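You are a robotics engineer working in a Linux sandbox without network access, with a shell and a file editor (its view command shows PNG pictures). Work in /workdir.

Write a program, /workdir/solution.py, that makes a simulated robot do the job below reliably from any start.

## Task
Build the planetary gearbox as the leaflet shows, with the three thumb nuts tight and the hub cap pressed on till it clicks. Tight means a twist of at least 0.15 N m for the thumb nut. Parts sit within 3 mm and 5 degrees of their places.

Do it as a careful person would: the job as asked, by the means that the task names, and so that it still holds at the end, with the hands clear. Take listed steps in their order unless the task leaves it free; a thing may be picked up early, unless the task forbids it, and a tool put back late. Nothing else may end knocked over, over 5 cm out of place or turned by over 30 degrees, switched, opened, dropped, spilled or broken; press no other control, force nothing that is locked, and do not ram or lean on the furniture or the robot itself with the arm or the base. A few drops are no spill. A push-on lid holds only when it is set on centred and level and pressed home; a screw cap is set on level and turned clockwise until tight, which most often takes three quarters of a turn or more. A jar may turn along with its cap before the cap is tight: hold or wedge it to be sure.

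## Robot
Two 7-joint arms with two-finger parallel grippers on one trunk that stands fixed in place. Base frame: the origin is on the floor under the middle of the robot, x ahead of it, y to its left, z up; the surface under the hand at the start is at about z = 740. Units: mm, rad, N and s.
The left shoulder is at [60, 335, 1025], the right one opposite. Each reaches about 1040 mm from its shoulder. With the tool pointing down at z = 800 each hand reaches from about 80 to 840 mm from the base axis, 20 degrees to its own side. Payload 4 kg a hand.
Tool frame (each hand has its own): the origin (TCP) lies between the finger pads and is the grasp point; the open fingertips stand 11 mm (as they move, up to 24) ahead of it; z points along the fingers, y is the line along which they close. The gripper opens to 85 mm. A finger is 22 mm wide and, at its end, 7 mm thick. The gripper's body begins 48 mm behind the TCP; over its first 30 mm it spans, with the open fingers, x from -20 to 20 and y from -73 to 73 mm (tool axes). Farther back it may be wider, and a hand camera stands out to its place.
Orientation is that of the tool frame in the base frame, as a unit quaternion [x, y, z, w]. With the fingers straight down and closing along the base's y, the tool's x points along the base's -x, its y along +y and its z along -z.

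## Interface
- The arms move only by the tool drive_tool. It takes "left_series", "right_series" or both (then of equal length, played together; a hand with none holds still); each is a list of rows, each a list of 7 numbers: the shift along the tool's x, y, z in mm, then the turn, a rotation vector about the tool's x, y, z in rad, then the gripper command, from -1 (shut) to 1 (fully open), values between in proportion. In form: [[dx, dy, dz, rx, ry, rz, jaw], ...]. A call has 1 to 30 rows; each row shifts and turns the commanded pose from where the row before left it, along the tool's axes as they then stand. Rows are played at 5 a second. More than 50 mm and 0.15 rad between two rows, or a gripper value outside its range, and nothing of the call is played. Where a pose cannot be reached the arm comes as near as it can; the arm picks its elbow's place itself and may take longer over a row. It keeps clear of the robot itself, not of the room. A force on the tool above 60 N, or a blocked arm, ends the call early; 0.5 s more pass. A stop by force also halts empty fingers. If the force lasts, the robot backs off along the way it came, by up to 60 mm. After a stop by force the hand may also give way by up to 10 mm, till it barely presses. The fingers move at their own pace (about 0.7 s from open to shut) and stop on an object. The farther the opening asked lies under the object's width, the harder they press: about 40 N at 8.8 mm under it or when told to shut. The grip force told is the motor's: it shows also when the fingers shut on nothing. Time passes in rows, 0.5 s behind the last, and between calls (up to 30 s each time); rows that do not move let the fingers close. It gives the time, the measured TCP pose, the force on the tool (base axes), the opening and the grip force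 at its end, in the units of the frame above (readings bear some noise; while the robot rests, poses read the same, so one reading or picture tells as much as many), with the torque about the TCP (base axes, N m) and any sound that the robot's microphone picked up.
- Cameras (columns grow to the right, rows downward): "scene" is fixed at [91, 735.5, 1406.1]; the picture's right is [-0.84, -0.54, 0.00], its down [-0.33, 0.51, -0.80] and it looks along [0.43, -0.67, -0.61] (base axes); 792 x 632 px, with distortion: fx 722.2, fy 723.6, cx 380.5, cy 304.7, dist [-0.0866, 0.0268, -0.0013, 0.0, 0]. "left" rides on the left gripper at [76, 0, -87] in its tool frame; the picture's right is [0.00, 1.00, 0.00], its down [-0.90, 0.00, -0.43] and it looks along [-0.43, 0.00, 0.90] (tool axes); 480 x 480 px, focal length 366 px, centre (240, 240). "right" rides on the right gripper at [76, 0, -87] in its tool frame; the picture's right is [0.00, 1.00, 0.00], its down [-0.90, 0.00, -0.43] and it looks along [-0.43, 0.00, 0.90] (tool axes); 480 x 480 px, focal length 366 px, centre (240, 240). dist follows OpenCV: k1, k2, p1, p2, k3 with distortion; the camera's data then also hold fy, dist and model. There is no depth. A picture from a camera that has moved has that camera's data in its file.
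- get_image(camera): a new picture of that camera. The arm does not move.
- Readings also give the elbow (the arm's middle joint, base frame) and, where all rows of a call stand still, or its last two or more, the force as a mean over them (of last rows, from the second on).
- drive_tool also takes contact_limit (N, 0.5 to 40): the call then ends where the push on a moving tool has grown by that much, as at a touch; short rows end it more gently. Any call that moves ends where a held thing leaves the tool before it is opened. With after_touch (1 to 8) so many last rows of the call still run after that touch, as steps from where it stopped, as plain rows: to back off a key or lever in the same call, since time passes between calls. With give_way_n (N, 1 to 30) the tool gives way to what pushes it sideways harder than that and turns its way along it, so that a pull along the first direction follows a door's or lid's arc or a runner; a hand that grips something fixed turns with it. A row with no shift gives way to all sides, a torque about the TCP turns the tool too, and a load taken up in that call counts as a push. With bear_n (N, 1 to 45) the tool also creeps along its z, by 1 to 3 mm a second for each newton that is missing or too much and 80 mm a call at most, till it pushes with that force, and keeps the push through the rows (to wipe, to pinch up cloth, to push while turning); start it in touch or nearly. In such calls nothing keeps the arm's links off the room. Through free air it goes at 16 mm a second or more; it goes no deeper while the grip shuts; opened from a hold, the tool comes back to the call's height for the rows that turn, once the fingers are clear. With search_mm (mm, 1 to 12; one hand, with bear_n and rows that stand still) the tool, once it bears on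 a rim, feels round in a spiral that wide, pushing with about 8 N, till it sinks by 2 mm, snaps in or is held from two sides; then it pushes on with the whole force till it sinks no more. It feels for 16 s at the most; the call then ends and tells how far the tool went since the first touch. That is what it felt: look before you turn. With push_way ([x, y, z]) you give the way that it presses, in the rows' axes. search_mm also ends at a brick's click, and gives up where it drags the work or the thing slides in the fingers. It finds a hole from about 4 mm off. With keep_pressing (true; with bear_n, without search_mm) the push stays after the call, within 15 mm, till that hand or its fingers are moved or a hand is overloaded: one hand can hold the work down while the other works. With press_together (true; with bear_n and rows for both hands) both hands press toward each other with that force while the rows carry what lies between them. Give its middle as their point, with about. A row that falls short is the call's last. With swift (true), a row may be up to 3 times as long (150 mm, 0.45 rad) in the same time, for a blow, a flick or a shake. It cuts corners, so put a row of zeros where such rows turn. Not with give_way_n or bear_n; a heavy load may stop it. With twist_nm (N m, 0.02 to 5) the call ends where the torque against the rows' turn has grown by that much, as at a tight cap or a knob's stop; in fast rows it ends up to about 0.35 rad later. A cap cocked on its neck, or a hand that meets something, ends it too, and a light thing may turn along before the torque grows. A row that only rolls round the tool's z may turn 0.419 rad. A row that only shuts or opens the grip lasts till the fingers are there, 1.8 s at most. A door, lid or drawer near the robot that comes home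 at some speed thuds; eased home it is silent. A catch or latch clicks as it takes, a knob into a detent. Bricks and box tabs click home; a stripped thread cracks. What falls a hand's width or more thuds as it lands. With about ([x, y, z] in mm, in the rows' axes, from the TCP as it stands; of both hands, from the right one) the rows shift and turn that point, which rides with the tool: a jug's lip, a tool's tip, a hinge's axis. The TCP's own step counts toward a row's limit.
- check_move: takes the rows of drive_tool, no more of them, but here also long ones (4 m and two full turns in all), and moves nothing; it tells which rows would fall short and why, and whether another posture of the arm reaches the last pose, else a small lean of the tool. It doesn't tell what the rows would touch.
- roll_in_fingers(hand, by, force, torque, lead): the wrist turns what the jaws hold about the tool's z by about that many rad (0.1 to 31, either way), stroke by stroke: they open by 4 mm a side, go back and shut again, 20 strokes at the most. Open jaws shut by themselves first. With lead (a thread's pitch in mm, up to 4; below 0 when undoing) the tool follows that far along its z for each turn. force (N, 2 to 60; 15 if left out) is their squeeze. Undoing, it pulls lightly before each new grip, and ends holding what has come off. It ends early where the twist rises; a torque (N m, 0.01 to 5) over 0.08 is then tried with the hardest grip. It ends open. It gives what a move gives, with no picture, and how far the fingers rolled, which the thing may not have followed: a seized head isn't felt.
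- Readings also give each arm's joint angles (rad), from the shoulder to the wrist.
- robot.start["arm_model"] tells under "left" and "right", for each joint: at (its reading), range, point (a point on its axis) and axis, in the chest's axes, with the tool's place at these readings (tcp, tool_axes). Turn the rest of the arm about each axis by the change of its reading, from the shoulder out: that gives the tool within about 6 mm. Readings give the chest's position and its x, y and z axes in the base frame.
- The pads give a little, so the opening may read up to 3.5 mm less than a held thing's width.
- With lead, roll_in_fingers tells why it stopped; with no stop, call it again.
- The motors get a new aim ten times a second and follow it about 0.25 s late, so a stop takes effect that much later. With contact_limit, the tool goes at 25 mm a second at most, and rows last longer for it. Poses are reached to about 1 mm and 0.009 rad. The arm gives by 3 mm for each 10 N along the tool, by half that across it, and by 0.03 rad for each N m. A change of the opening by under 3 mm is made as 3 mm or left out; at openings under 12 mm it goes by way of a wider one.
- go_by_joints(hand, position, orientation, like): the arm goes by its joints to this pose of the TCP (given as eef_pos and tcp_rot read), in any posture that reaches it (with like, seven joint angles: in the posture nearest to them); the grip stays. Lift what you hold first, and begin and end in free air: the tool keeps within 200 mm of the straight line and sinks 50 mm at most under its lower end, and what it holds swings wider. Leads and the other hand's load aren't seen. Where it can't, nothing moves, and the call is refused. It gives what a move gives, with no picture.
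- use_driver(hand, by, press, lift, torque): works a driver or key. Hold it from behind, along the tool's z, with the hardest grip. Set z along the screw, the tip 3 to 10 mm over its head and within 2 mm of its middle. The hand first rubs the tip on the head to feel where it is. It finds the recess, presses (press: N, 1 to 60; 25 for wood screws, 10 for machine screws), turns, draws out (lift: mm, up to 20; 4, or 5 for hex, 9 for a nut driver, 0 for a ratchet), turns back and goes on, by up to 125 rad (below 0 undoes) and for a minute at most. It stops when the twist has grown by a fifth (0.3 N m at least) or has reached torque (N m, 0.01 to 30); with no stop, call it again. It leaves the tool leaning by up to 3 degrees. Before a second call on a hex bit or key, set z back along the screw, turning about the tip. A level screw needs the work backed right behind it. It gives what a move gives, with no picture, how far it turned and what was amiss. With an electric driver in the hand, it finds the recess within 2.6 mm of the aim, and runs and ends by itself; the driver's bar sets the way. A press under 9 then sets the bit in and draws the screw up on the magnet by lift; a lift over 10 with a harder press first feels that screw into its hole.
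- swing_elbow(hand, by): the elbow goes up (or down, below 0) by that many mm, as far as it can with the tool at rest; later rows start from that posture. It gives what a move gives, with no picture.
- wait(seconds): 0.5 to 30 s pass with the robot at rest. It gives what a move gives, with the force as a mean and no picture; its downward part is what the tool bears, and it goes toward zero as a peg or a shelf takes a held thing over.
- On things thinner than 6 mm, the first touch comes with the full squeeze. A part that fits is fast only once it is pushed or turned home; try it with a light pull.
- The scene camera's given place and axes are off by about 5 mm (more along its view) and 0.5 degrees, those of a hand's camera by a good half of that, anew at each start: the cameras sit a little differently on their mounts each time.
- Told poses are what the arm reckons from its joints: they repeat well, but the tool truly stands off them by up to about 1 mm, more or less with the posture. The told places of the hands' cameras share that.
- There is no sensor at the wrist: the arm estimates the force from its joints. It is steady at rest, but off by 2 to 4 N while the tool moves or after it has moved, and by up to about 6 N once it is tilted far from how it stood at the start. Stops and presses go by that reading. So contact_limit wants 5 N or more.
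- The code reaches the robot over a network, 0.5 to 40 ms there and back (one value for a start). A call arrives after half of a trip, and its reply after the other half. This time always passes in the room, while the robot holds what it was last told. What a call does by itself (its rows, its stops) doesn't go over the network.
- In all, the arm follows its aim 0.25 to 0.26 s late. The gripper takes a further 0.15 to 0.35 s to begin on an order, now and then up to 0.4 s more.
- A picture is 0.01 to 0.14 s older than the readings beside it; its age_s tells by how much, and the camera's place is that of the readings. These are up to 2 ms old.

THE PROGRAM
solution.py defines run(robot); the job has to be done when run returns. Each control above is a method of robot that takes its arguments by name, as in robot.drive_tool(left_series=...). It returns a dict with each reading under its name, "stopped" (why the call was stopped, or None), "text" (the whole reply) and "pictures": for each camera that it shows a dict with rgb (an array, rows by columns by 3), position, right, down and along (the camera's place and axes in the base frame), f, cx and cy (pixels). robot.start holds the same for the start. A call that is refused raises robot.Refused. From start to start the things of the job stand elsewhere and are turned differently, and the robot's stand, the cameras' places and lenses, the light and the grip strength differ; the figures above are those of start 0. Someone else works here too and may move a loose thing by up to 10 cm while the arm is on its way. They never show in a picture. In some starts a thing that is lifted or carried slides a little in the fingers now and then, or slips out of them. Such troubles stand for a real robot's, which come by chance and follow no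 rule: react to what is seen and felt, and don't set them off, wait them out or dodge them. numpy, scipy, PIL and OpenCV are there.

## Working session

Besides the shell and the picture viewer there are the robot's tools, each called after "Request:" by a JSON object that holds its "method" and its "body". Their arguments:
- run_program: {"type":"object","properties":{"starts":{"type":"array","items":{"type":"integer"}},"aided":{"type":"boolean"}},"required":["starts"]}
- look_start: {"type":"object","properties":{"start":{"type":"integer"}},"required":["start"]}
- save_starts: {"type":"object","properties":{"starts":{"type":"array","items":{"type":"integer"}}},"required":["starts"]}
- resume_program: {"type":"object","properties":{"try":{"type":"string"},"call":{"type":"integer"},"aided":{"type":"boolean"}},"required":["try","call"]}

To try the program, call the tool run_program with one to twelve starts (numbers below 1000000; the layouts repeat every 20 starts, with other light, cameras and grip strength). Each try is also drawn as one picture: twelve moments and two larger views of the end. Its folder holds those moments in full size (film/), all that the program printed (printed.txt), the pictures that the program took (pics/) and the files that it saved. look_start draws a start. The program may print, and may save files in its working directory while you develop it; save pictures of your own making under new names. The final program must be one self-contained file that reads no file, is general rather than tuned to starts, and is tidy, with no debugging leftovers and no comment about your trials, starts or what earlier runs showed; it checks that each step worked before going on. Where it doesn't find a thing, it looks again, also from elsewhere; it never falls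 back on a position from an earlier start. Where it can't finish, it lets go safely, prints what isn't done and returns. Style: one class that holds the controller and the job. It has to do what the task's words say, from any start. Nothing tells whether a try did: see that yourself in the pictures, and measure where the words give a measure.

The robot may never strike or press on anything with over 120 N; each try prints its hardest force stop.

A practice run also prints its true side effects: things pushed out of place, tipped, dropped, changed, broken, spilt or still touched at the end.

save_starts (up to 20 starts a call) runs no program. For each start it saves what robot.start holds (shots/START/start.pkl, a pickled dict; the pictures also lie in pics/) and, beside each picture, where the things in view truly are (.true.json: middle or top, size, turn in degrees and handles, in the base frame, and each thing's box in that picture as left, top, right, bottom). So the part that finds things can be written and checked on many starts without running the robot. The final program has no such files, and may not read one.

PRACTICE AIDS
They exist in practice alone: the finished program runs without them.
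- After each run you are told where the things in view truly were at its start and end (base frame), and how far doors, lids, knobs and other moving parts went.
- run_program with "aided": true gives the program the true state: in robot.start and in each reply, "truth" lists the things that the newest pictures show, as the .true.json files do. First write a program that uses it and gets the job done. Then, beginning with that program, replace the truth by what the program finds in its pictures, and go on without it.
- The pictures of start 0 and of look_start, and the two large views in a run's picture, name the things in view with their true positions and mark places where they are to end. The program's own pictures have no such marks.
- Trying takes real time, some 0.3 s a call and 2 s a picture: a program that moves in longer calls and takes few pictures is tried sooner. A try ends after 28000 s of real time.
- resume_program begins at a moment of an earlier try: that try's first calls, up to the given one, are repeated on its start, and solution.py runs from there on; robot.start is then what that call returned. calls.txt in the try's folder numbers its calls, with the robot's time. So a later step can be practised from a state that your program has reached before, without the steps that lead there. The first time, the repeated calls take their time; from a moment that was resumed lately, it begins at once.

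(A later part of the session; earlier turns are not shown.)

View /workdir/tmp/m0.png

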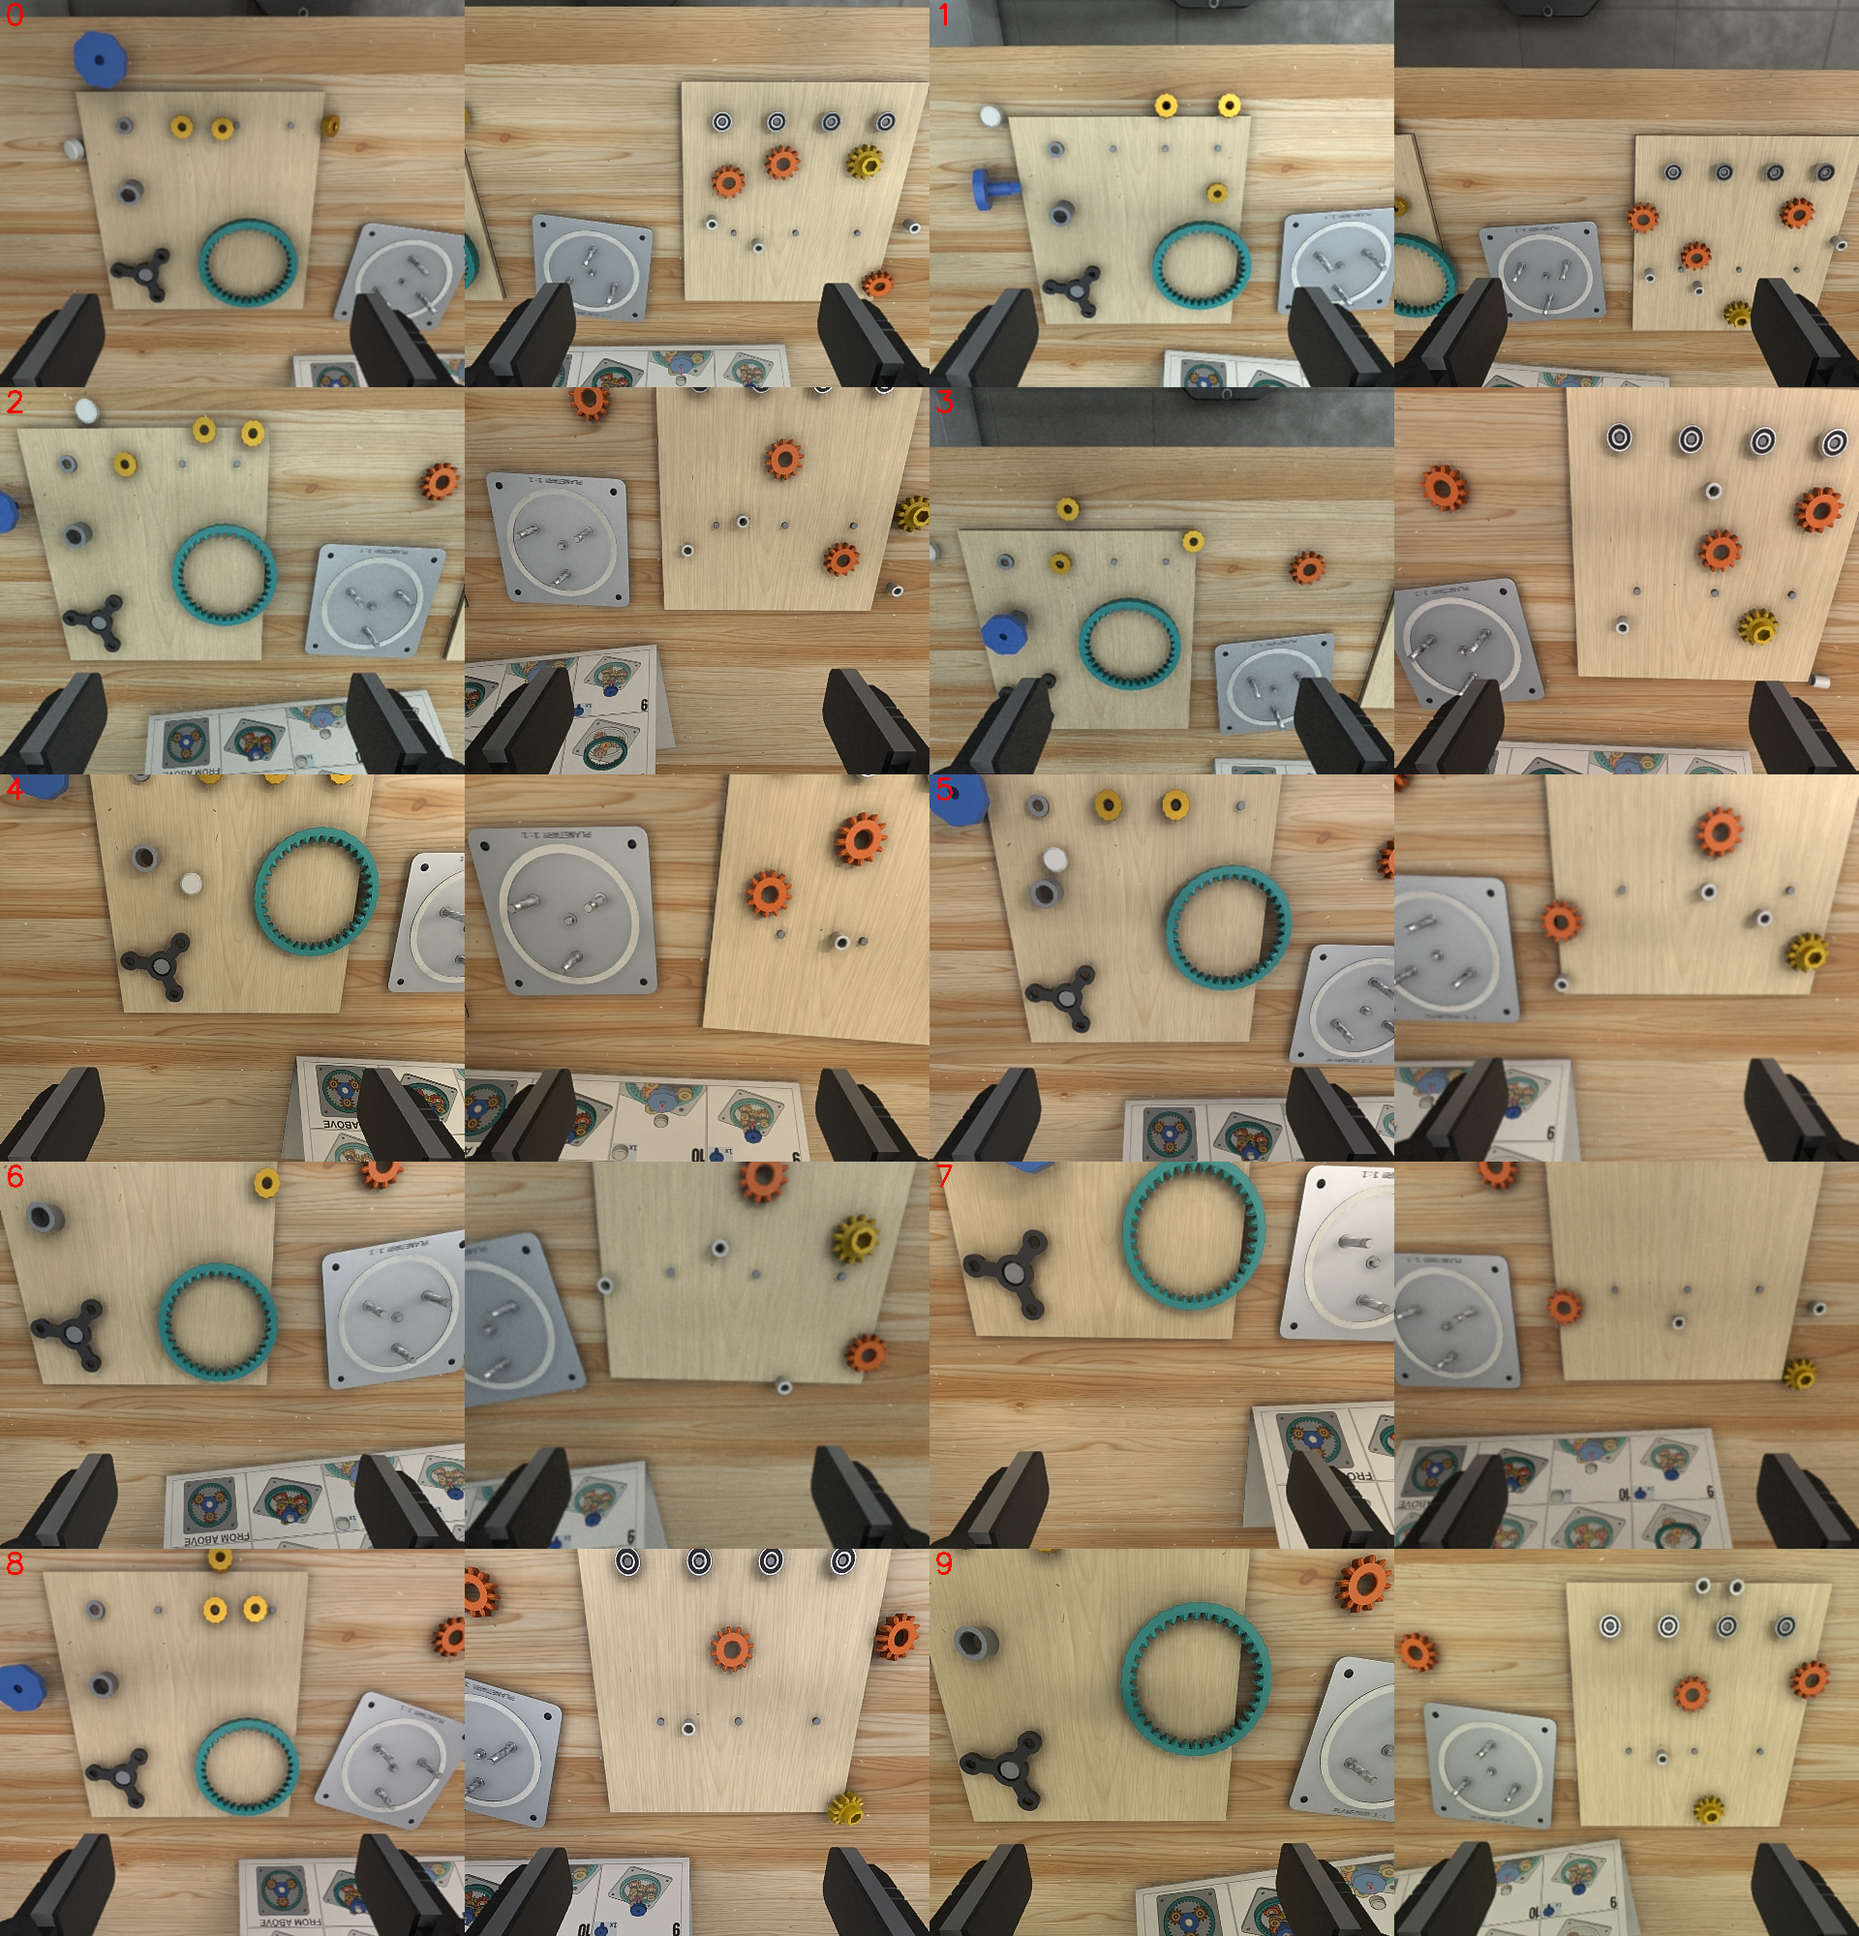

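View /workdir/tmp/m1.png

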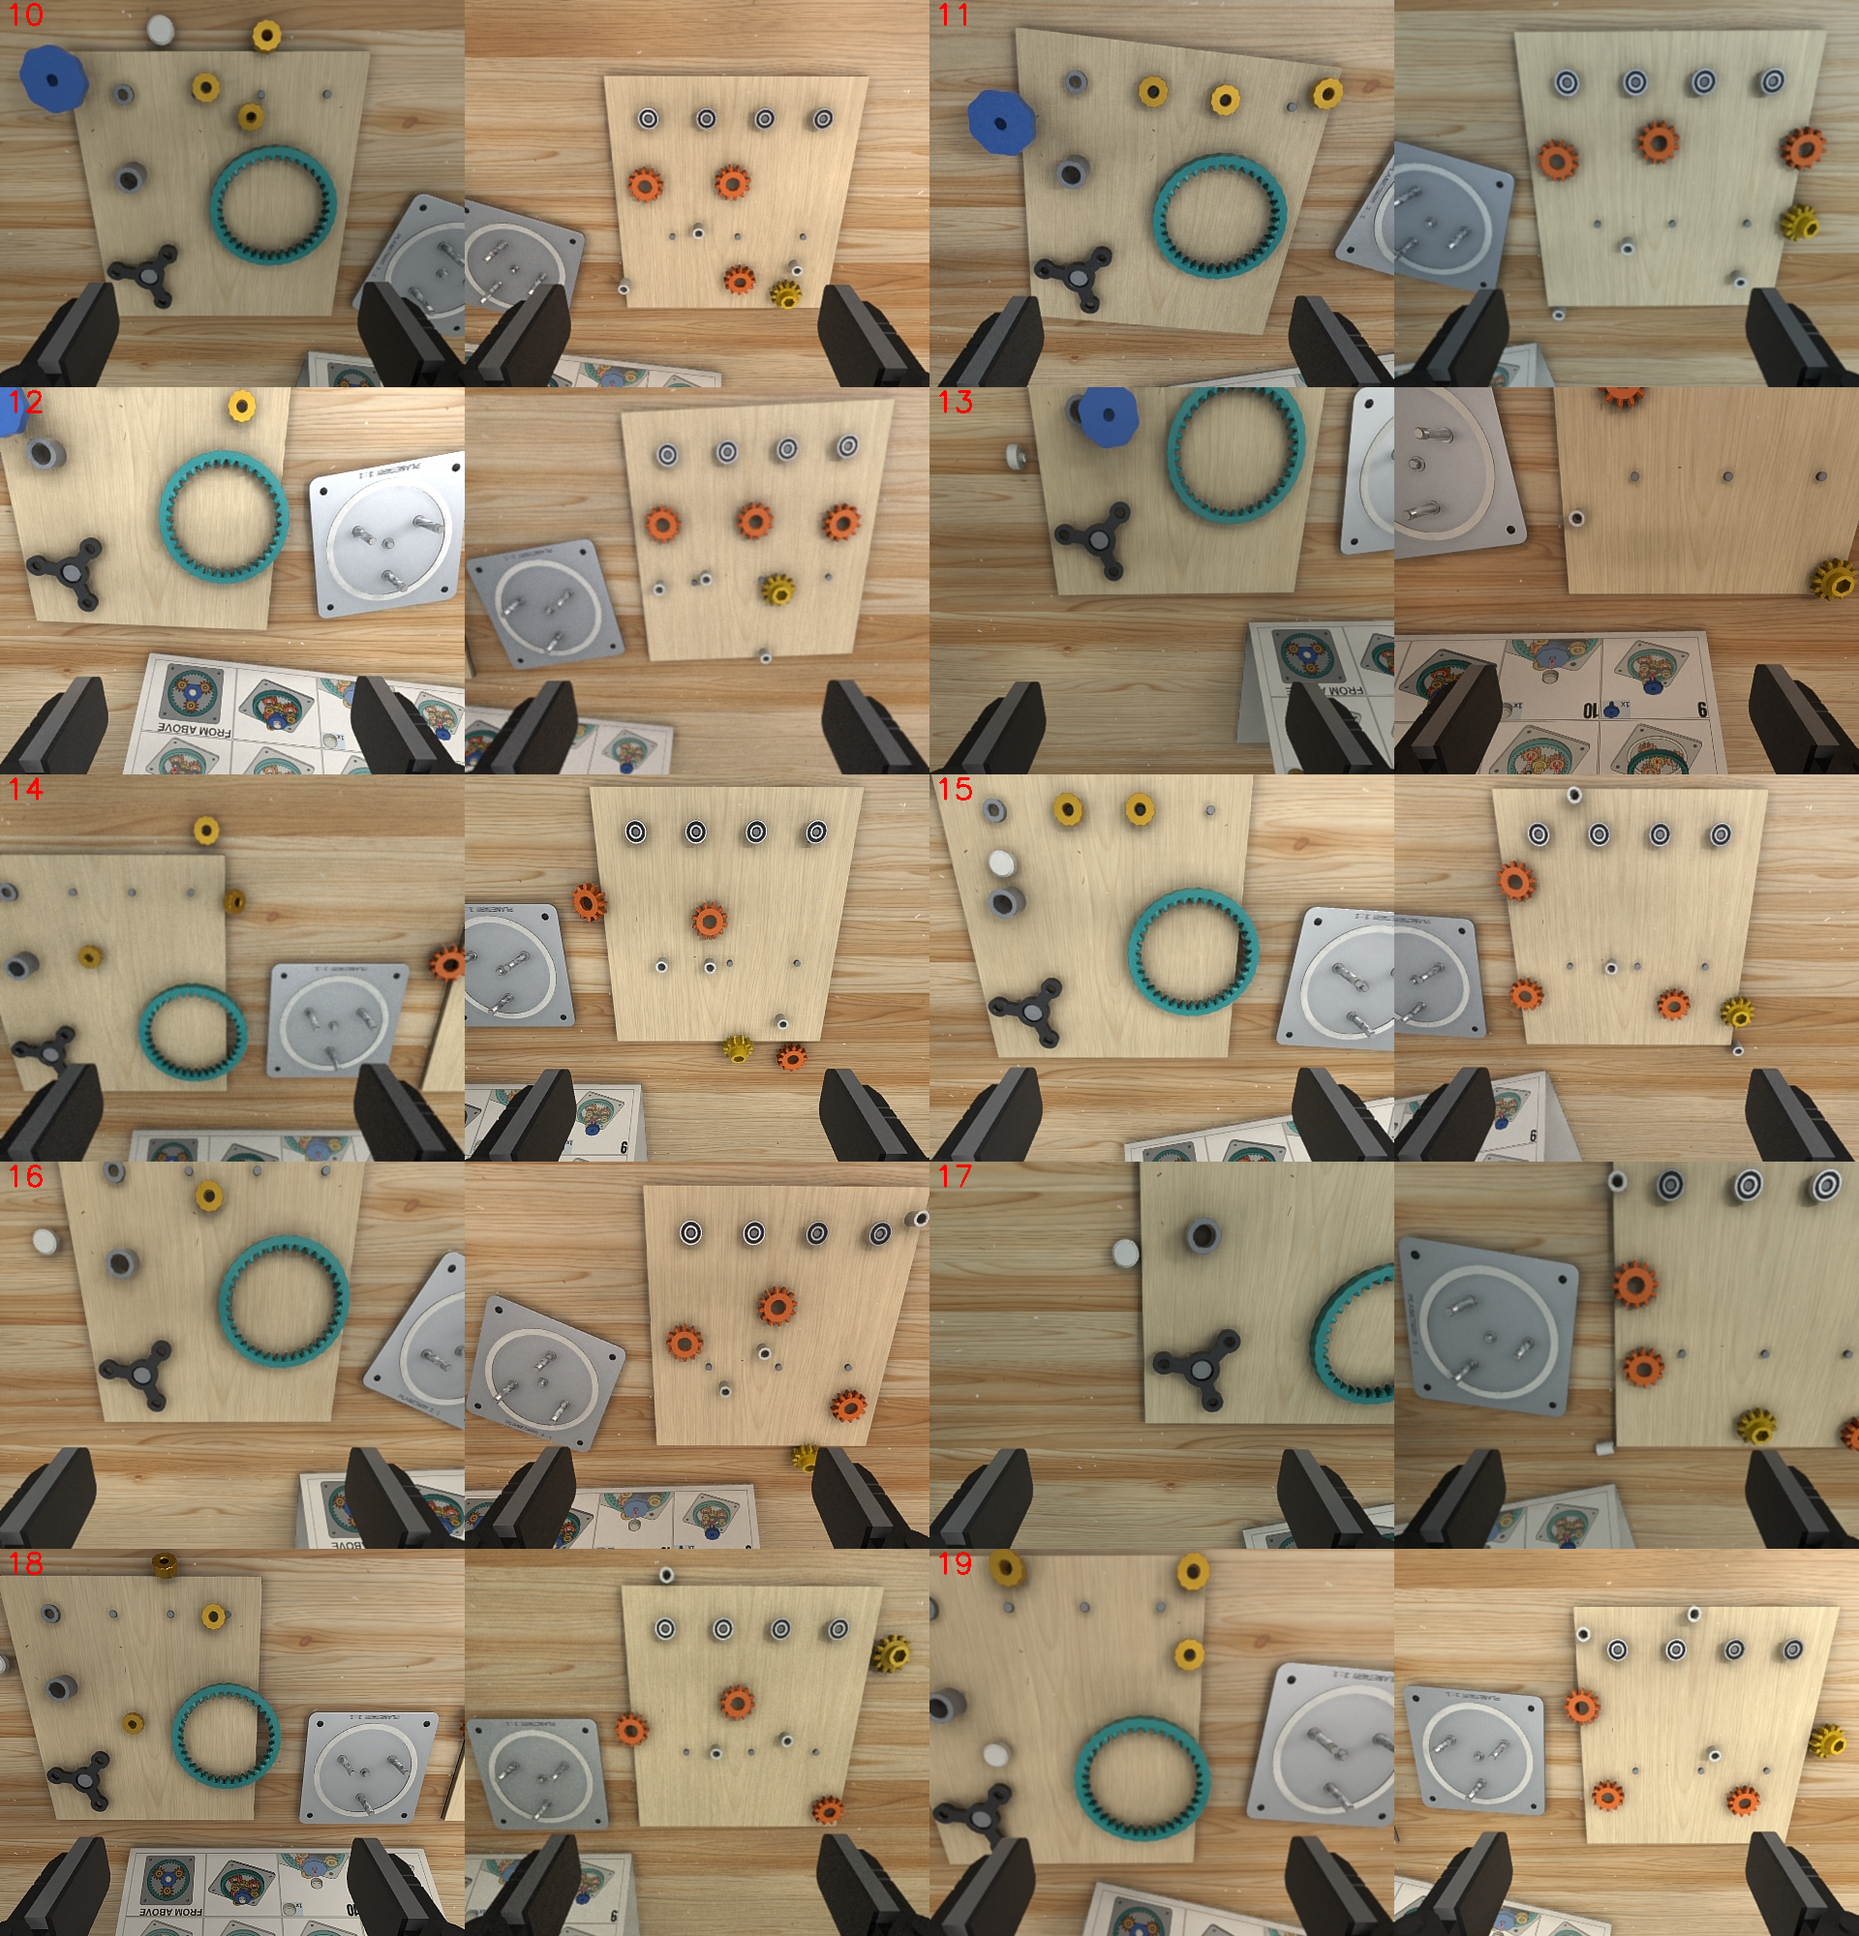

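```bash
cd /workdir; cat > solution.py <<'EOF'
import numpy as np, cv2, pickle
from scipy.spatial.transform import Rotation as Rot
DOWN=np.diag([-1.,1,-1])
def Rz(a): return Rot.from_rotvec([0,0,a]).as_matrix()
def Ry(a): return Rot.from_rotvec([0,a,0]).as_matrix()
class J:
    def __init__(s,r): s.r=r; s.last=r.start
    def pose(s,h): return np.array(s.last[h+'_eef_pos']),Rot.from_quat(s.last[h+'_tcp_rot']).as_matrix()
    def move(s,h,p,R,jaw=1):
        p0,R0=s.pose(h); rv=Rot.from_matrix(R0.T@R).as_rotvec()
        n=int(max(1,np.ceil(np.linalg.norm(p-p0)/40),np.ceil(np.linalg.norm(rv)/.14)))
        rows=[];Rc=R0
        for i in range(n):
            rows.append(list(Rc.T@(p-p0)/n)+list(rv/n)+[jaw]); Rc=Rc@Rot.from_rotvec(rv/n).as_matrix()
        s.last=s.r.drive_tool(**{h+'_series':rows})
        p1,R1=s.pose(h)
        print(h,'err',(p1-p).round(2),Rot.from_matrix(R1@R.T).as_rotvec().round(4),s.last['stopped'],list(s.last['pictures']))
    def look(s,h,tgt,dist,R):
        al=R@np.array([-.431,0,.902]); c=np.array(tgt)-al*dist
        s.move(h,c-R@np.array([76,0,-87.]),R)
        s.last=s.r.get_image(camera=h)
def run(robot):
    j=J(robot)
    r=robot.get_image(camera='left'); print(r.keys()); print(r['text'])
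    R=Ry(-0.45)@DOWN
    for y in (300,220,140):
      for t in ([800,y,860],[750,y,800]):
        j.look('left',t,240,R)
    print(j.last['text'])
    j.move('left',np.array([500,40,1000.]),DOWN)
    j.look('left',[608,38,750],190,Ry(0.2)@DOWN)
    j.look('left',[608,38,750],190,Ry(-0.3)@DOWN)
    j.look('left',[451,378,760],150,DOWN)
    j.look('left',[405,330,760],150,DOWN)
    j.look('left',[527,201,760],150,DOWN)
    j.look('right',[577,-175,760],190,DOWN)
    j.look('right',[599,-307,760],150,DOWN)
    j.look('right',[420,-360,760],150,DOWN)
    j.look('right',[335,-321,760],190,DOWN)
    j.look('right',[400,-230,760],150,DOWN)
    j.look('right',[400,-88,760],150,DOWN)
EOF
```

```text
(no output)
```

Request:
{"method": "run_program", "body": {"starts": [0], "aided": true}}

```text
start 0: the program crashed; ended at 3 s after 3 calls; force stops 0; side effects: none; picture: runs/003_start0/film.png
truly, at the start (base frame, mm): gearbox plate middle [608.0, 38.0, 766.0], turned 82.0 degrees; ball bearing middle [405.0, 390.0, 758.0], turned -90.0 degrees; ball bearing middle [405.0, 330.0, 758.0], turned -90.0 degrees; ball bearing middle [405.0, 270.0, 758.0], turned -90.0 degrees; ball bearing middle [405.0, 210.0, 758.0], turned -90.0 degrees; planet gear middle [621.0, 431.0, 756.0], turned -62.0 degrees; gear spacer middle [536.0, 459.0, 749.0], turned 119.0 degrees; planet gear middle [452.0, 282.0, 756.0], turned 9.0 degrees; gear spacer middle [527.0, 201.0, 758.0], turned -127.0 degrees; planet gear middle [475.0, 220.0, 756.0], turned -68.0 degrees; gear spacer middle [560.0, 261.0, 758.0], turned -104.0 degrees; sun gear middle [451.0, 378.0, 761.0], turned -84.0 degrees; ring gear middle [577.0, -175.0, 756.0], turned -92.0 degrees; spider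 plate middle [599.0, -307.0, 758.0], turned -70.0 degrees; hand wheel middle [335.0, -321.0, 763.0], turned -144.0 degrees; thumb nut middle [400.0, -88.0, 751.0], turned -65.0 degrees
truly, at the end (base frame, mm): gearbox plate middle [608.0, 38.0, 766.0], turned 82.0 degrees; ball bearing middle [405.0, 390.0, 758.0], turned -90.0 degrees; ball bearing middle [405.0, 330.0, 758.0], turned -90.0 degrees; ball bearing middle [405.0, 270.0, 758.0], turned -90.0 degrees; ball bearing middle [405.0, 210.0, 758.0], turned -90.0 degrees; planet gear middle [621.0, 431.0, 756.0], turned -62.0 degrees; gear spacer middle [536.0, 459.0, 749.0], turned 119.0 degrees; planet gear middle [452.0, 282.0, 756.0], turned 9.0 degrees; gear spacer middle [527.0, 201.0, 758.0], turned -127.0 degrees; planet gear middle [475.0, 220.0, 756.0], turned -68.0 degrees; gear spacer middle [560.0, 261.0, 758.0], turned -104.0 degrees; sun gear middle [451.0, 378.0, 761.0], turned -84.0 degrees; ring gear middle [577.0, -175.0, 756.0], turned -92.0 degrees; spider plate middle [599.0, -307.0, 758.0], turned -70.0 degrees; hand wheel middle [335.0, -321.0, 763.0], turned -144.0 degrees; thumb nut middle [400.0, -88.0, 751.0], turned -65.0 degrees
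dict_keys(['stopped', 'text', 'taken', 'truth', 'pictures'])
taken
left err [ 0.13 -0.6  -0.45] [-0.0011  0.0003 -0.0043] None []
Traceback (most recent call last):
  File "solution.py", line 28, in run
    j.look('left',t,240,R)
    ~~~~~~^^^^^^^^^^^^^^^^
  File "solution.py", line 20, in look
    s.move(h,c-R@np.array([76,0,-87.]),R)
    ~~~~~~^^^^^^^^^^^^^^^^^^^^^^^^^^^^^^^
  File "solution.py", line 10, in move
    p0,R0=s.pose(h); rv=Rot.from_matrix(R0.T@R).as_rotvec()
          ~~~~~~^^^
  File "solution.py", line 8, in pose
    def pose(s,h): return np.array(s.last[h+'_eef_pos']),Rot.from_quat(s.last[h+'_tcp_rot']).as_matrix()
                                   ~~~~~~^^^^^^^^^^^^^^
KeyError: 'left_eef_pos'
```

```bash
cd /workdir; sed -i 's/s.last=s.r.get_image(camera=h)/s.r.get_image(camera=h)/' solution.py
```

```text
(no output)
```

Request:
{"method": "run_program", "body": {"starts": [0], "aided": true}}

```text
start 0: the program ran to its end; ended at 34 s after 36 calls; force stops 0; side effects: none; picture: runs/004_start0/film.png
truly, at the start (base frame, mm): gearbox plate middle [608.0, 38.0, 766.0], turned 82.0 degrees; ball bearing middle [405.0, 390.0, 758.0], turned -90.0 degrees; ball bearing middle [405.0, 330.0, 758.0], turned -90.0 degrees; ball bearing middle [405.0, 270.0, 758.0], turned -90.0 degrees; ball bearing middle [405.0, 210.0, 758.0], turned -90.0 degrees; planet gear middle [621.0, 431.0, 756.0], turned -62.0 degrees; gear spacer middle [536.0, 459.0, 749.0], turned 119.0 degrees; planet gear middle [452.0, 282.0, 756.0], turned 9.0 degrees; gear spacer middle [527.0, 201.0, 758.0], turned -127.0 degrees; planet gear middle [475.0, 220.0, 756.0], turned -68.0 degrees; gear spacer middle [560.0, 261.0, 758.0],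 turned -104.0 degrees; sun gear middle [451.0, 378.0, 761.0], turned -84.0 degrees; ring gear middle [577.0, -175.0, 756.0], turned -92.0 degrees; spider plate middle [599.0, -307.0, 758.0], turned -70.0 degrees; hand wheel middle [335.0, -321.0, 763.0], turned -144.0 degrees; thumb nut middle [400.0, -88.0, 751.0], turned -65.0 degrees
truly, at the end (base frame, mm): gearbox plate middle [608.0, 38.0, 766.0], turned 82.0 degrees; ball bearing middle [405.0, 390.0, 758.0], turned -90.0 degrees; ball bearing middle [405.0, 330.0, 758.0], turned -90.0 degrees; ball bearing middle [405.0, 270.0, 758.0], turned -90.0 degrees; ball bearing middle [405.0, 210.0, 758.0], turned -90.0 degrees; planet gear middle [621.0, 431.0, 756.0], turned -62.0 degrees; gear spacer middle [536.0, 459.0, 749.0], turned 119.0 degrees; planet gear middle [452.0, 282.0, 756.0], turned 9.0 degrees; gear spacer middle [527.0, 201.0, 758.0], turned -127.0 degrees; planet gear middle [475.0, 220.0, 756.0], turned -68.0 degrees; gear spacer middle [560.0, 261.0, 758.0], turned -104.0 degrees; sun gear middle [451.0, 378.0, 761.0], turned -84.0 degrees; ring gear middle [577.0, -175.0, 756.0], turned -92.0 degrees; spider plate middle [599.0, -307.0, 758.0], turned -70.0 degrees; thumb nut middle [400.0, -88.0, 751.0], turned -65.0 degrees; parts board middle [510.0, 300.0, 750.0], turned -90.0 degrees
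dict_keys(['stopped', 'text', 'taken', 'truth', 'pictures'])
taken
left err [ 0.13 -0.6  -0.45] [-0.0011  0.0003 -0.0043] None []
left err [-0.27 -0.7   0.85] [ 0.0006 -0.006   0.0063] None []
left err [ 0.53  1.7  -0.65] [ 0.0009  0.0066 -0.0039] None []
left err [ 0.43 -1.8  -0.65] [-0.0009 -0.004   0.0039] None []
left err [-0.07  1.2   0.55] [ 0.0009  0.0022 -0.0039] None []
left err [ 0.23 -0.9   0.05] [ 0.0009  0.0022 -0.0039] None []
t: 10.7
left_eef_pos: [669.2, 139.1, 904.7]
left_tcp_rot: [0.002, 0.975, 0.0, 0.222]
left_force: [1.0, 0.0, 1.3]
left_ft_torque: [0.0, 0.13, 0.01]
left_width: 85.1
left_grasp_force: 0.1
left_joint angles: [0.241, 0.661, -0.229, 1.518, 0.546, 0.62, 2.358]
left_elbow: [311.0, 274.1, 1358.0]
right_eef_pos: [415.5, -197.6, 1072.3]
right_tcp_rot: [0.0, 1.0, 0.0, 0.0]
right_force: [-0.7, 0.9, -0.1]
right_ft_torque: [0.06, -0.13, -0.04]
right_width: 85.1
right_grasp_force: 0.1
right_joint angles: [-0.326, 0.267, -0.881, 1.567, 0.208, 1.405, 2.569]
right_elbow: [158.1, -370.9, 1432.0]
left joints allow a turn about the tool's z of: [1.047, -6.283]
chest position: [0.0, -0.1, 1024.8]
chest axes: [[1.0, 0.0, 0.0], [0.0, 1.0, 0.0], [0.0, 0.0, 1.0]]
left err [ 0.2 -1.4  0. ] [-0.002 -0.002  0.006] None []
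left err [0.21 0.3  0.53] [0.0002 0.0003 0.002 ] None []
left err [-0.34  0.2  -1.27] [0.     0.0049 0.    ] None []
left err [ 0.95  0.5  -0.2 ] [ 0.002 -0.008 -0.002] None []
left err [-0.45 -0.4   1.2 ] [ 0.     0.002 -0.002] None []
left err [ 0.55  2.1  -0.8 ] [-0.004  0.004 -0.002] None []
right err [-0.11  0.4  -0.58] [0.    0.004 0.   ] None []
right err [0.05 0.   0.3 ] [0.006 0.002 0.   ] None []
right err [ 0.55  0.2  -0.9 ] [-0.002 -0.006 -0.002] None []
right err [-0.31 -0.1  -0.38] [-0.008 -0.004 -0.002] None []
right err [-0.25 -0.8   0.5 ] [0.008 0.004 0.006] None []
right err [ 0.15  1.1  -0.1 ] [-0.002  0.    -0.002] None []
```

```bash
cd /workdir; ls runs/004_start0 runs/004_start0/pics; cat runs/004_start0/calls.txt | head -5; cat > tmp/mos.py <<'EOF'
import sys,cv2,numpy as np
# usage: mos.py out cols scale files...
out,cols,sc=sys.argv[1],int(sys.argv[2]),float(sys.argv[3]); fs=sys.argv[4:]
ims=[]
for f in fs:
    im=cv2.imread(f); im=cv2.resize(im,None,fx=sc,fy=sc,interpolation=cv2.INTER_CUBIC if sc>1 else cv2.INTER_AREA)
    cv2.putText(im,f.split('/')[-1][:-4],(3,14),0,.5,(0,0,255),1); ims.append(im)
h=max(i.shape[0] for i in ims); w=max(i.shape[1] for i in ims)
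ims=[np.pad(i,((0,h-i.shape[0]),(0,w-i.shape[1]),(0,0))) for i in ims]
while len(ims)%cols: ims.append(ims[0]*0)
cv2.imwrite(out,np.vstack([np.hstack(ims[i:i+cols]) for i in range(0,len(ims),cols)]))
EOF
python3 - <<'EOF'
import cv2,glob,numpy as np
fs=sorted(glob.glob('/workdir/runs/004_start0/pics/*left.png'))
print(fs)
EOF
```

```text
runs/004_start0:
calls.txt
film
film.png
pics
printed.txt
solution.py

runs/004_start0/pics:
000_left.json
000_left.png
000_right.json
000_right.png
000_scene.json
000_scene.png
001_left.json
001_left.png
003_left.json
003_left.png
005_left.json
005_left.png
008_left.json
008_left.png
010_left.json
010_left.png
012_left.json
012_left.png
015_left.json
015_left.png
018_left.json
018_left.png
021_left.json
021_left.png
023_left.json
023_left.png
025_left.json
025_left.png
028_left.json
028_left.png
030_right.json
030_right.png
032_right.json
032_right.png
035_right.json
035_right.png
037_right.json
037_right.png
039_right.json
039_right.png
041_right.json
041_right.png
1 0.1 s get_image
2 2.5 s drive_tool
3 2.5 s get_image
4 3.5 s drive_tool
5 3.5 s get_image
['/workdir/runs/004_start0/pics/000_left.png', '/workdir/runs/004_start0/pics/001_left.png', '/workdir/runs/004_start0/pics/003_left.png', '/workdir/runs/004_start0/pics/005_left.png', '/workdir/runs/004_start0/pics/008_left.png', '/workdir/runs/004_start0/pics/010_left.png', '/workdir/runs/004_start0/pics/012_left.png', '/workdir/runs/004_start0/pics/015_left.png', '/workdir/runs/004_start0/pics/018_left.png', '/workdir/runs/004_start0/pics/021_left.png', '/workdir/runs/004_start0/pics/023_left.png', '/workdir/runs/004_start0/pics/025_left.png', '/workdir/runs/004_start0/pics/028_left.png']
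```

```bash
cd /workdir; python3 - <<'EOF'
import cv2,glob,numpy as np
ims=[cv2.resize(cv2.imread(f'runs/004_start0/pics/{n}_left.png')[::-1,::-1],None,fx=1.6,fy=1.6,interpolation=cv2.INTER_CUBIC)[200:] for n in ['003','008','012','005','010','015']]
cv2.imwrite('tmp/a.png',np.vstack([np.hstack(ims[:2]),np.hstack(ims[3:5])]))
cv2.imwrite('tmp/b.png',np.vstack([ims[2],ims[5]]))
EOF
```

```text
(no output)
```

View /workdir/tmp/a.png

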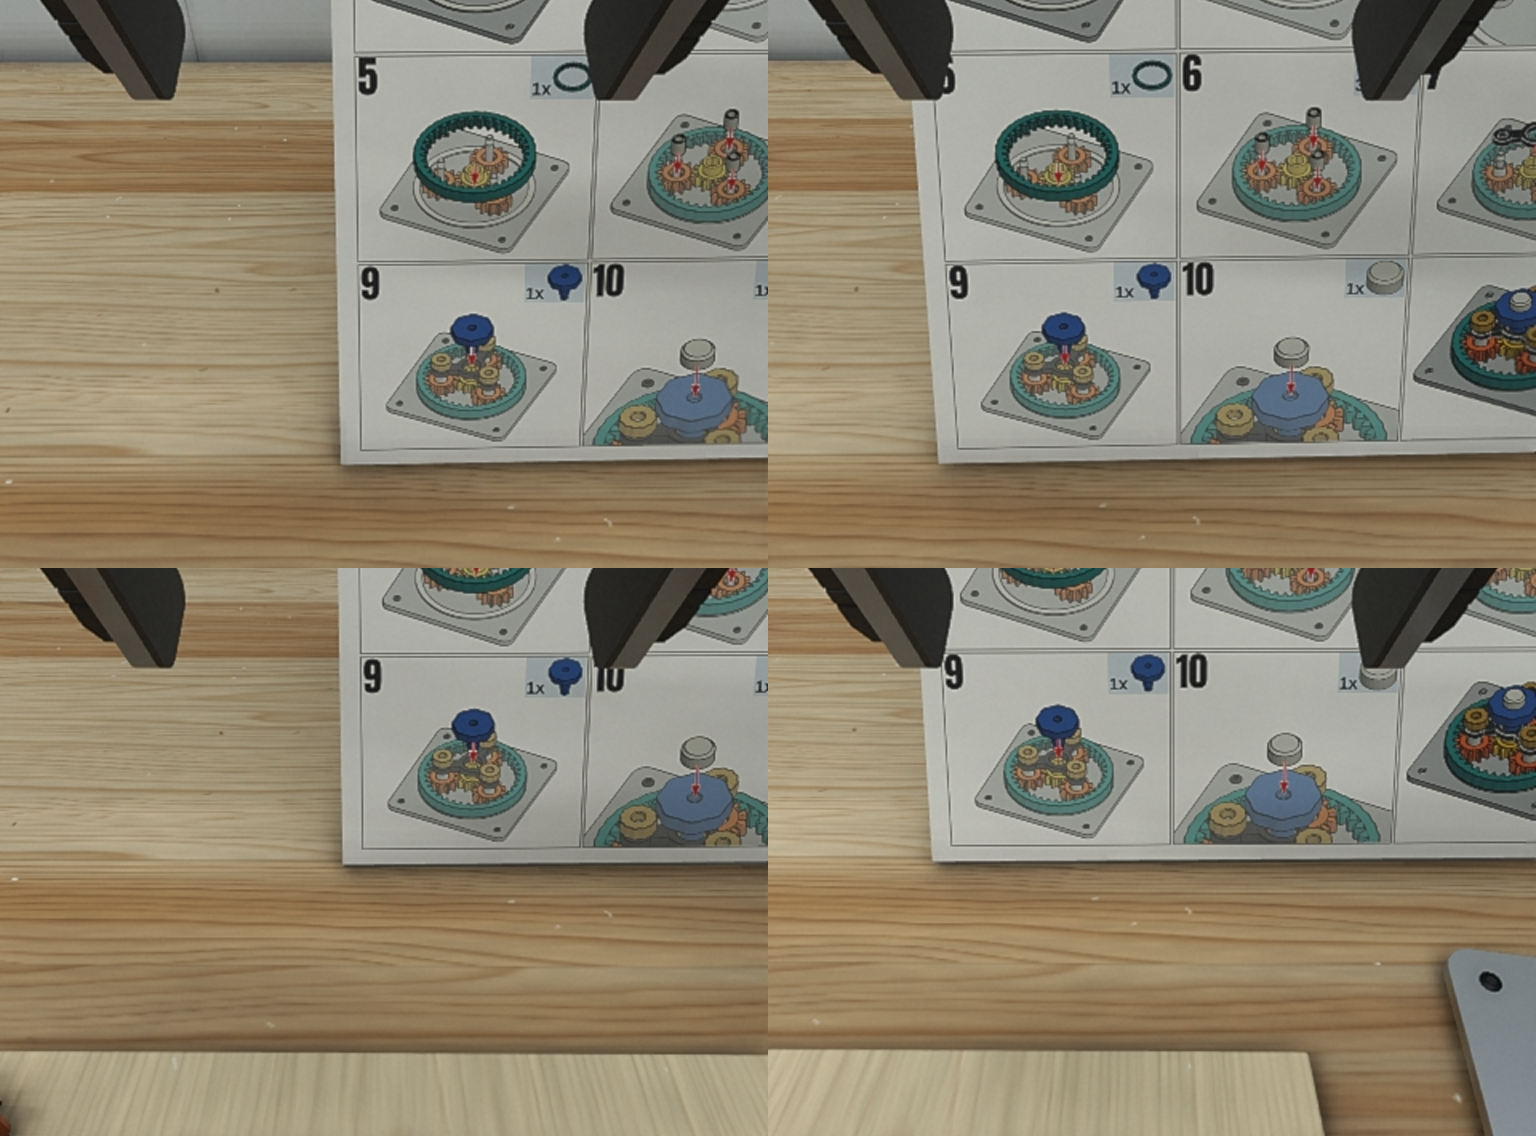

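View /workdir/tmp/b.png

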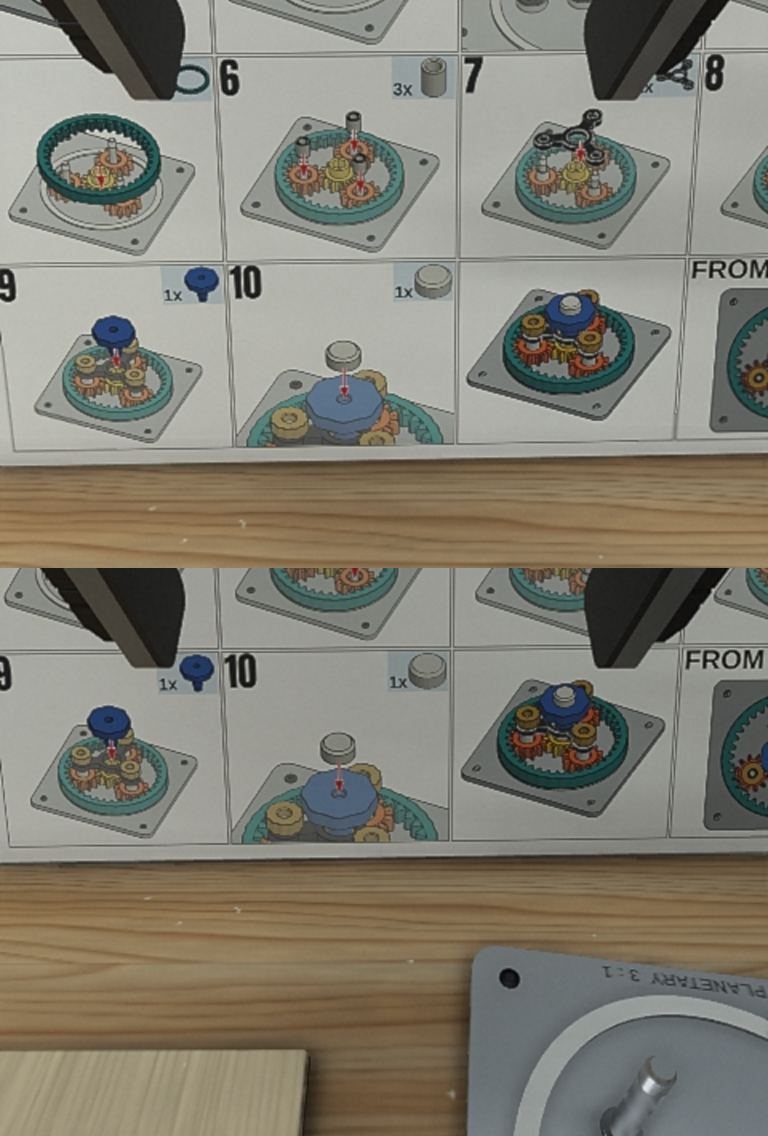

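```bash
cd /workdir; python3 - <<'EOF'
import cv2,glob,numpy as np
fs=sorted(glob.glob('runs/004_start0/pics/*.png'))[-11:]
ims=[cv2.resize(cv2.imread(f)[90:390,90:390],None,fx=1.5,fy=1.5,interpolation=cv2.INTER_CUBIC) for f in fs]
ims.append(ims[0]*0)
cv2.imwrite('tmp/a.png',np.vstack([np.hstack(ims[i:i+4]) for i in (0,4,8)]))
print(fs)
EOF
```

```text
['runs/004_start0/pics/018_left.png', 'runs/004_start0/pics/021_left.png', 'runs/004_start0/pics/023_left.png', 'runs/004_start0/pics/025_left.png', 'runs/004_start0/pics/028_left.png', 'runs/004_start0/pics/030_right.png', 'runs/004_start0/pics/032_right.png', 'runs/004_start0/pics/035_right.png', 'runs/004_start0/pics/037_right.png', 'runs/004_start0/pics/039_right.png', 'runs/004_start0/pics/041_right.png']
```

View /workdir/tmp/a.png

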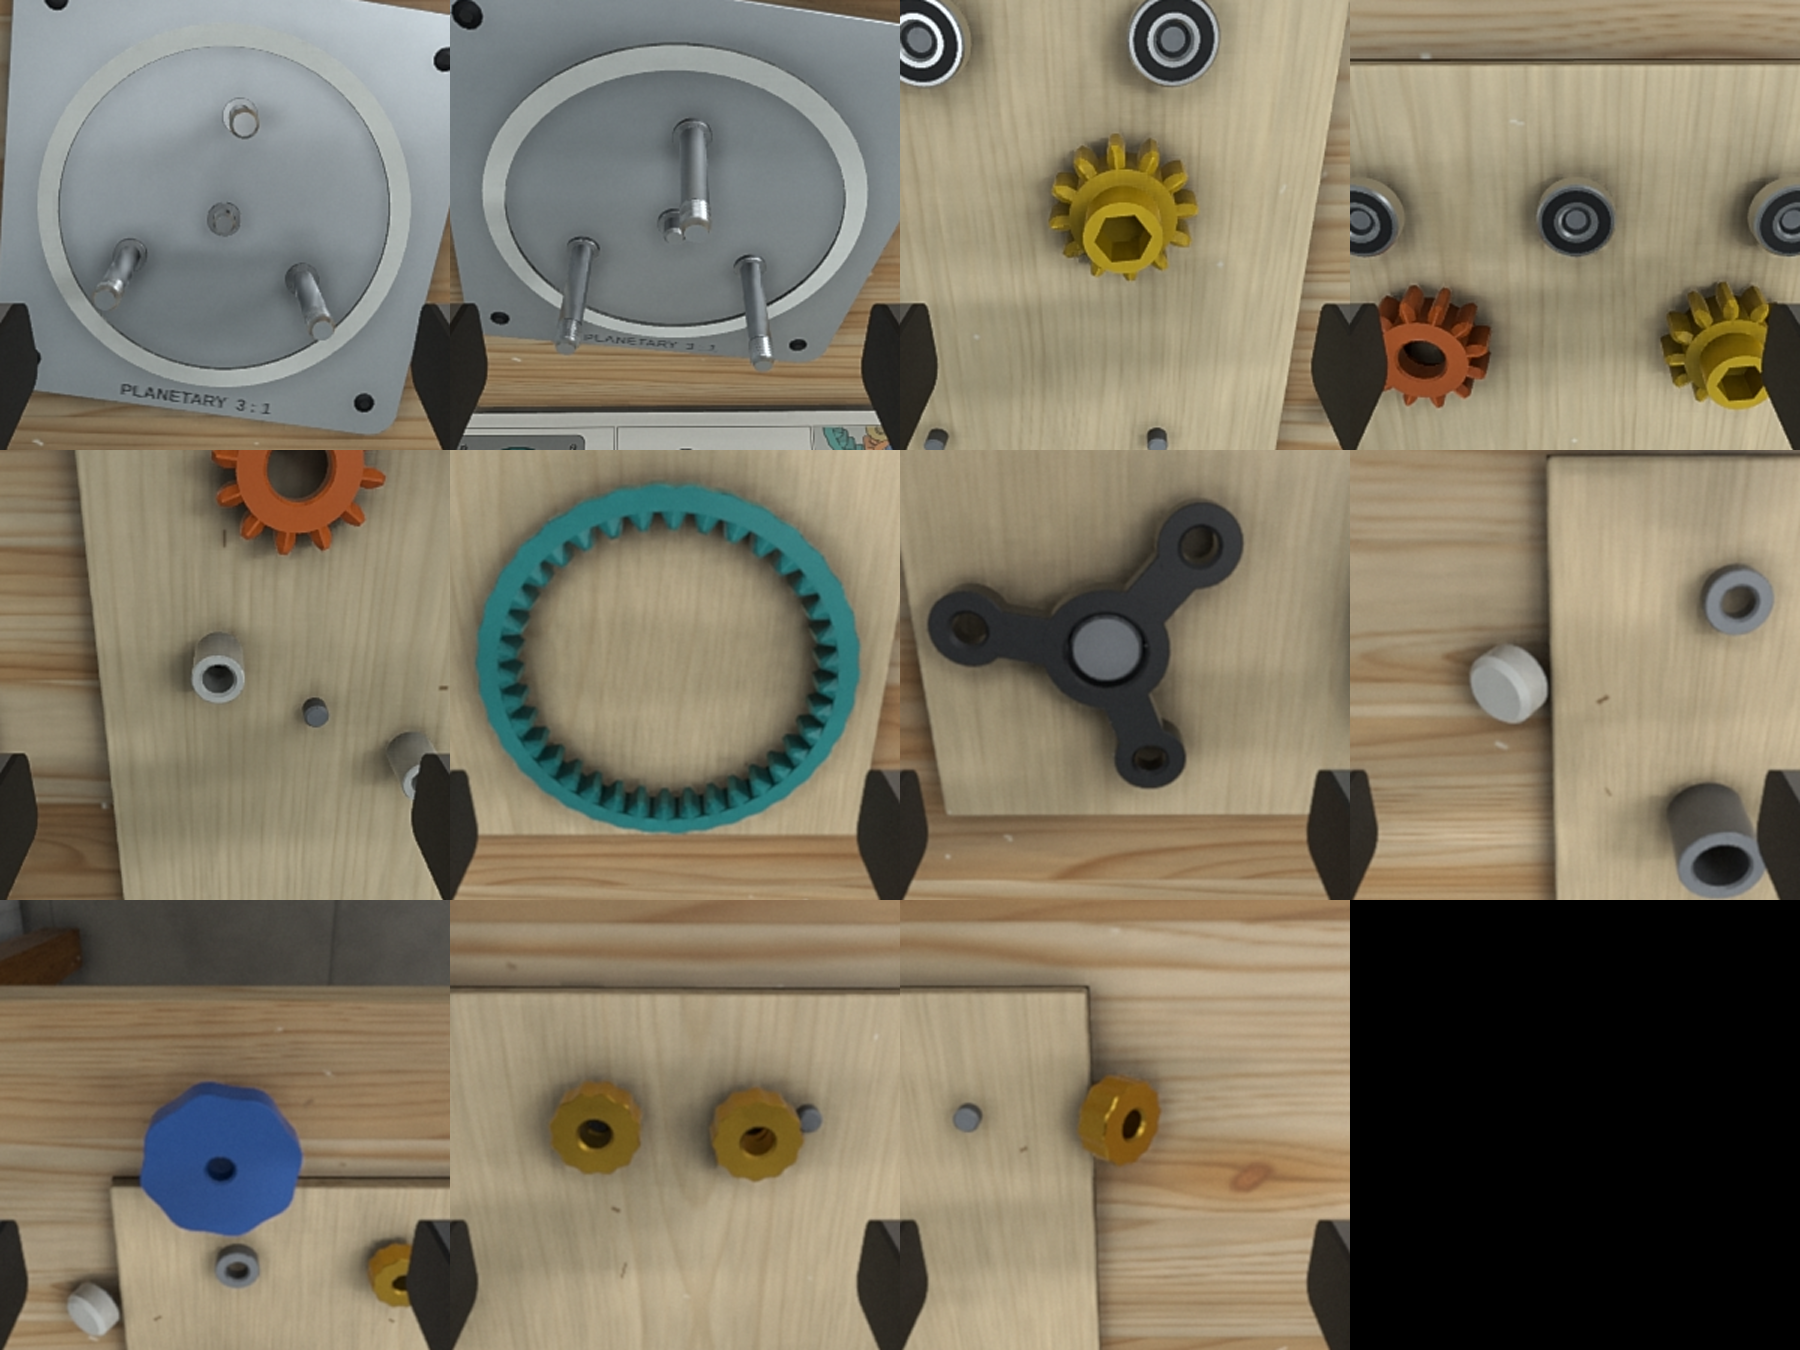

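```bash
cd /workdir; python3 - <<'EOF'
s=open('solution.py').read()
s=s[:s.index('def run(')]+'''def run(robot):
    j=J(robot)
    R=Ry(-0.6)@DOWN
    for y in (210,130,50,-30):
        j.look('left',[850,y,930],210,R)
    j.look('left',[800,-20,850],210,R)
    j.look('left',[760,-20,790],210,R)
    j.move('left',np.array([500,40,1000.]),DOWN)
    R=Ry(-0.75)@DOWN
    j.look('left',[608,38,765],230,R)
    j.look('left',[450,350,760],200,R)
    j.look('left',[440,250,760],200,R)
    j.move('left',np.array([400,300,1000.]),DOWN)
    j.move('right',np.array([300,-300,950.]),R)
    j.look('right',[335,-340,760],200,R)
    j.look('right',[420,-365,755],190,R)
    j.look('right',[400,-230,755],190,R)
    j.move('right',np.array([400,-300,950.]),R)
    j.look('right',[599,-307,760],200,R)
    j.look('right',[577,-175,760],220,R)
    import json
    print(set(t['name'] for t in robot.get_image(camera='scene')['truth']['things']) if isinstance(robot.start['truth'],dict) else robot.get_image(camera='right')['truth'])
'''
open('solution.py','w').write(s)
EOF
```

```text
(no output)
```

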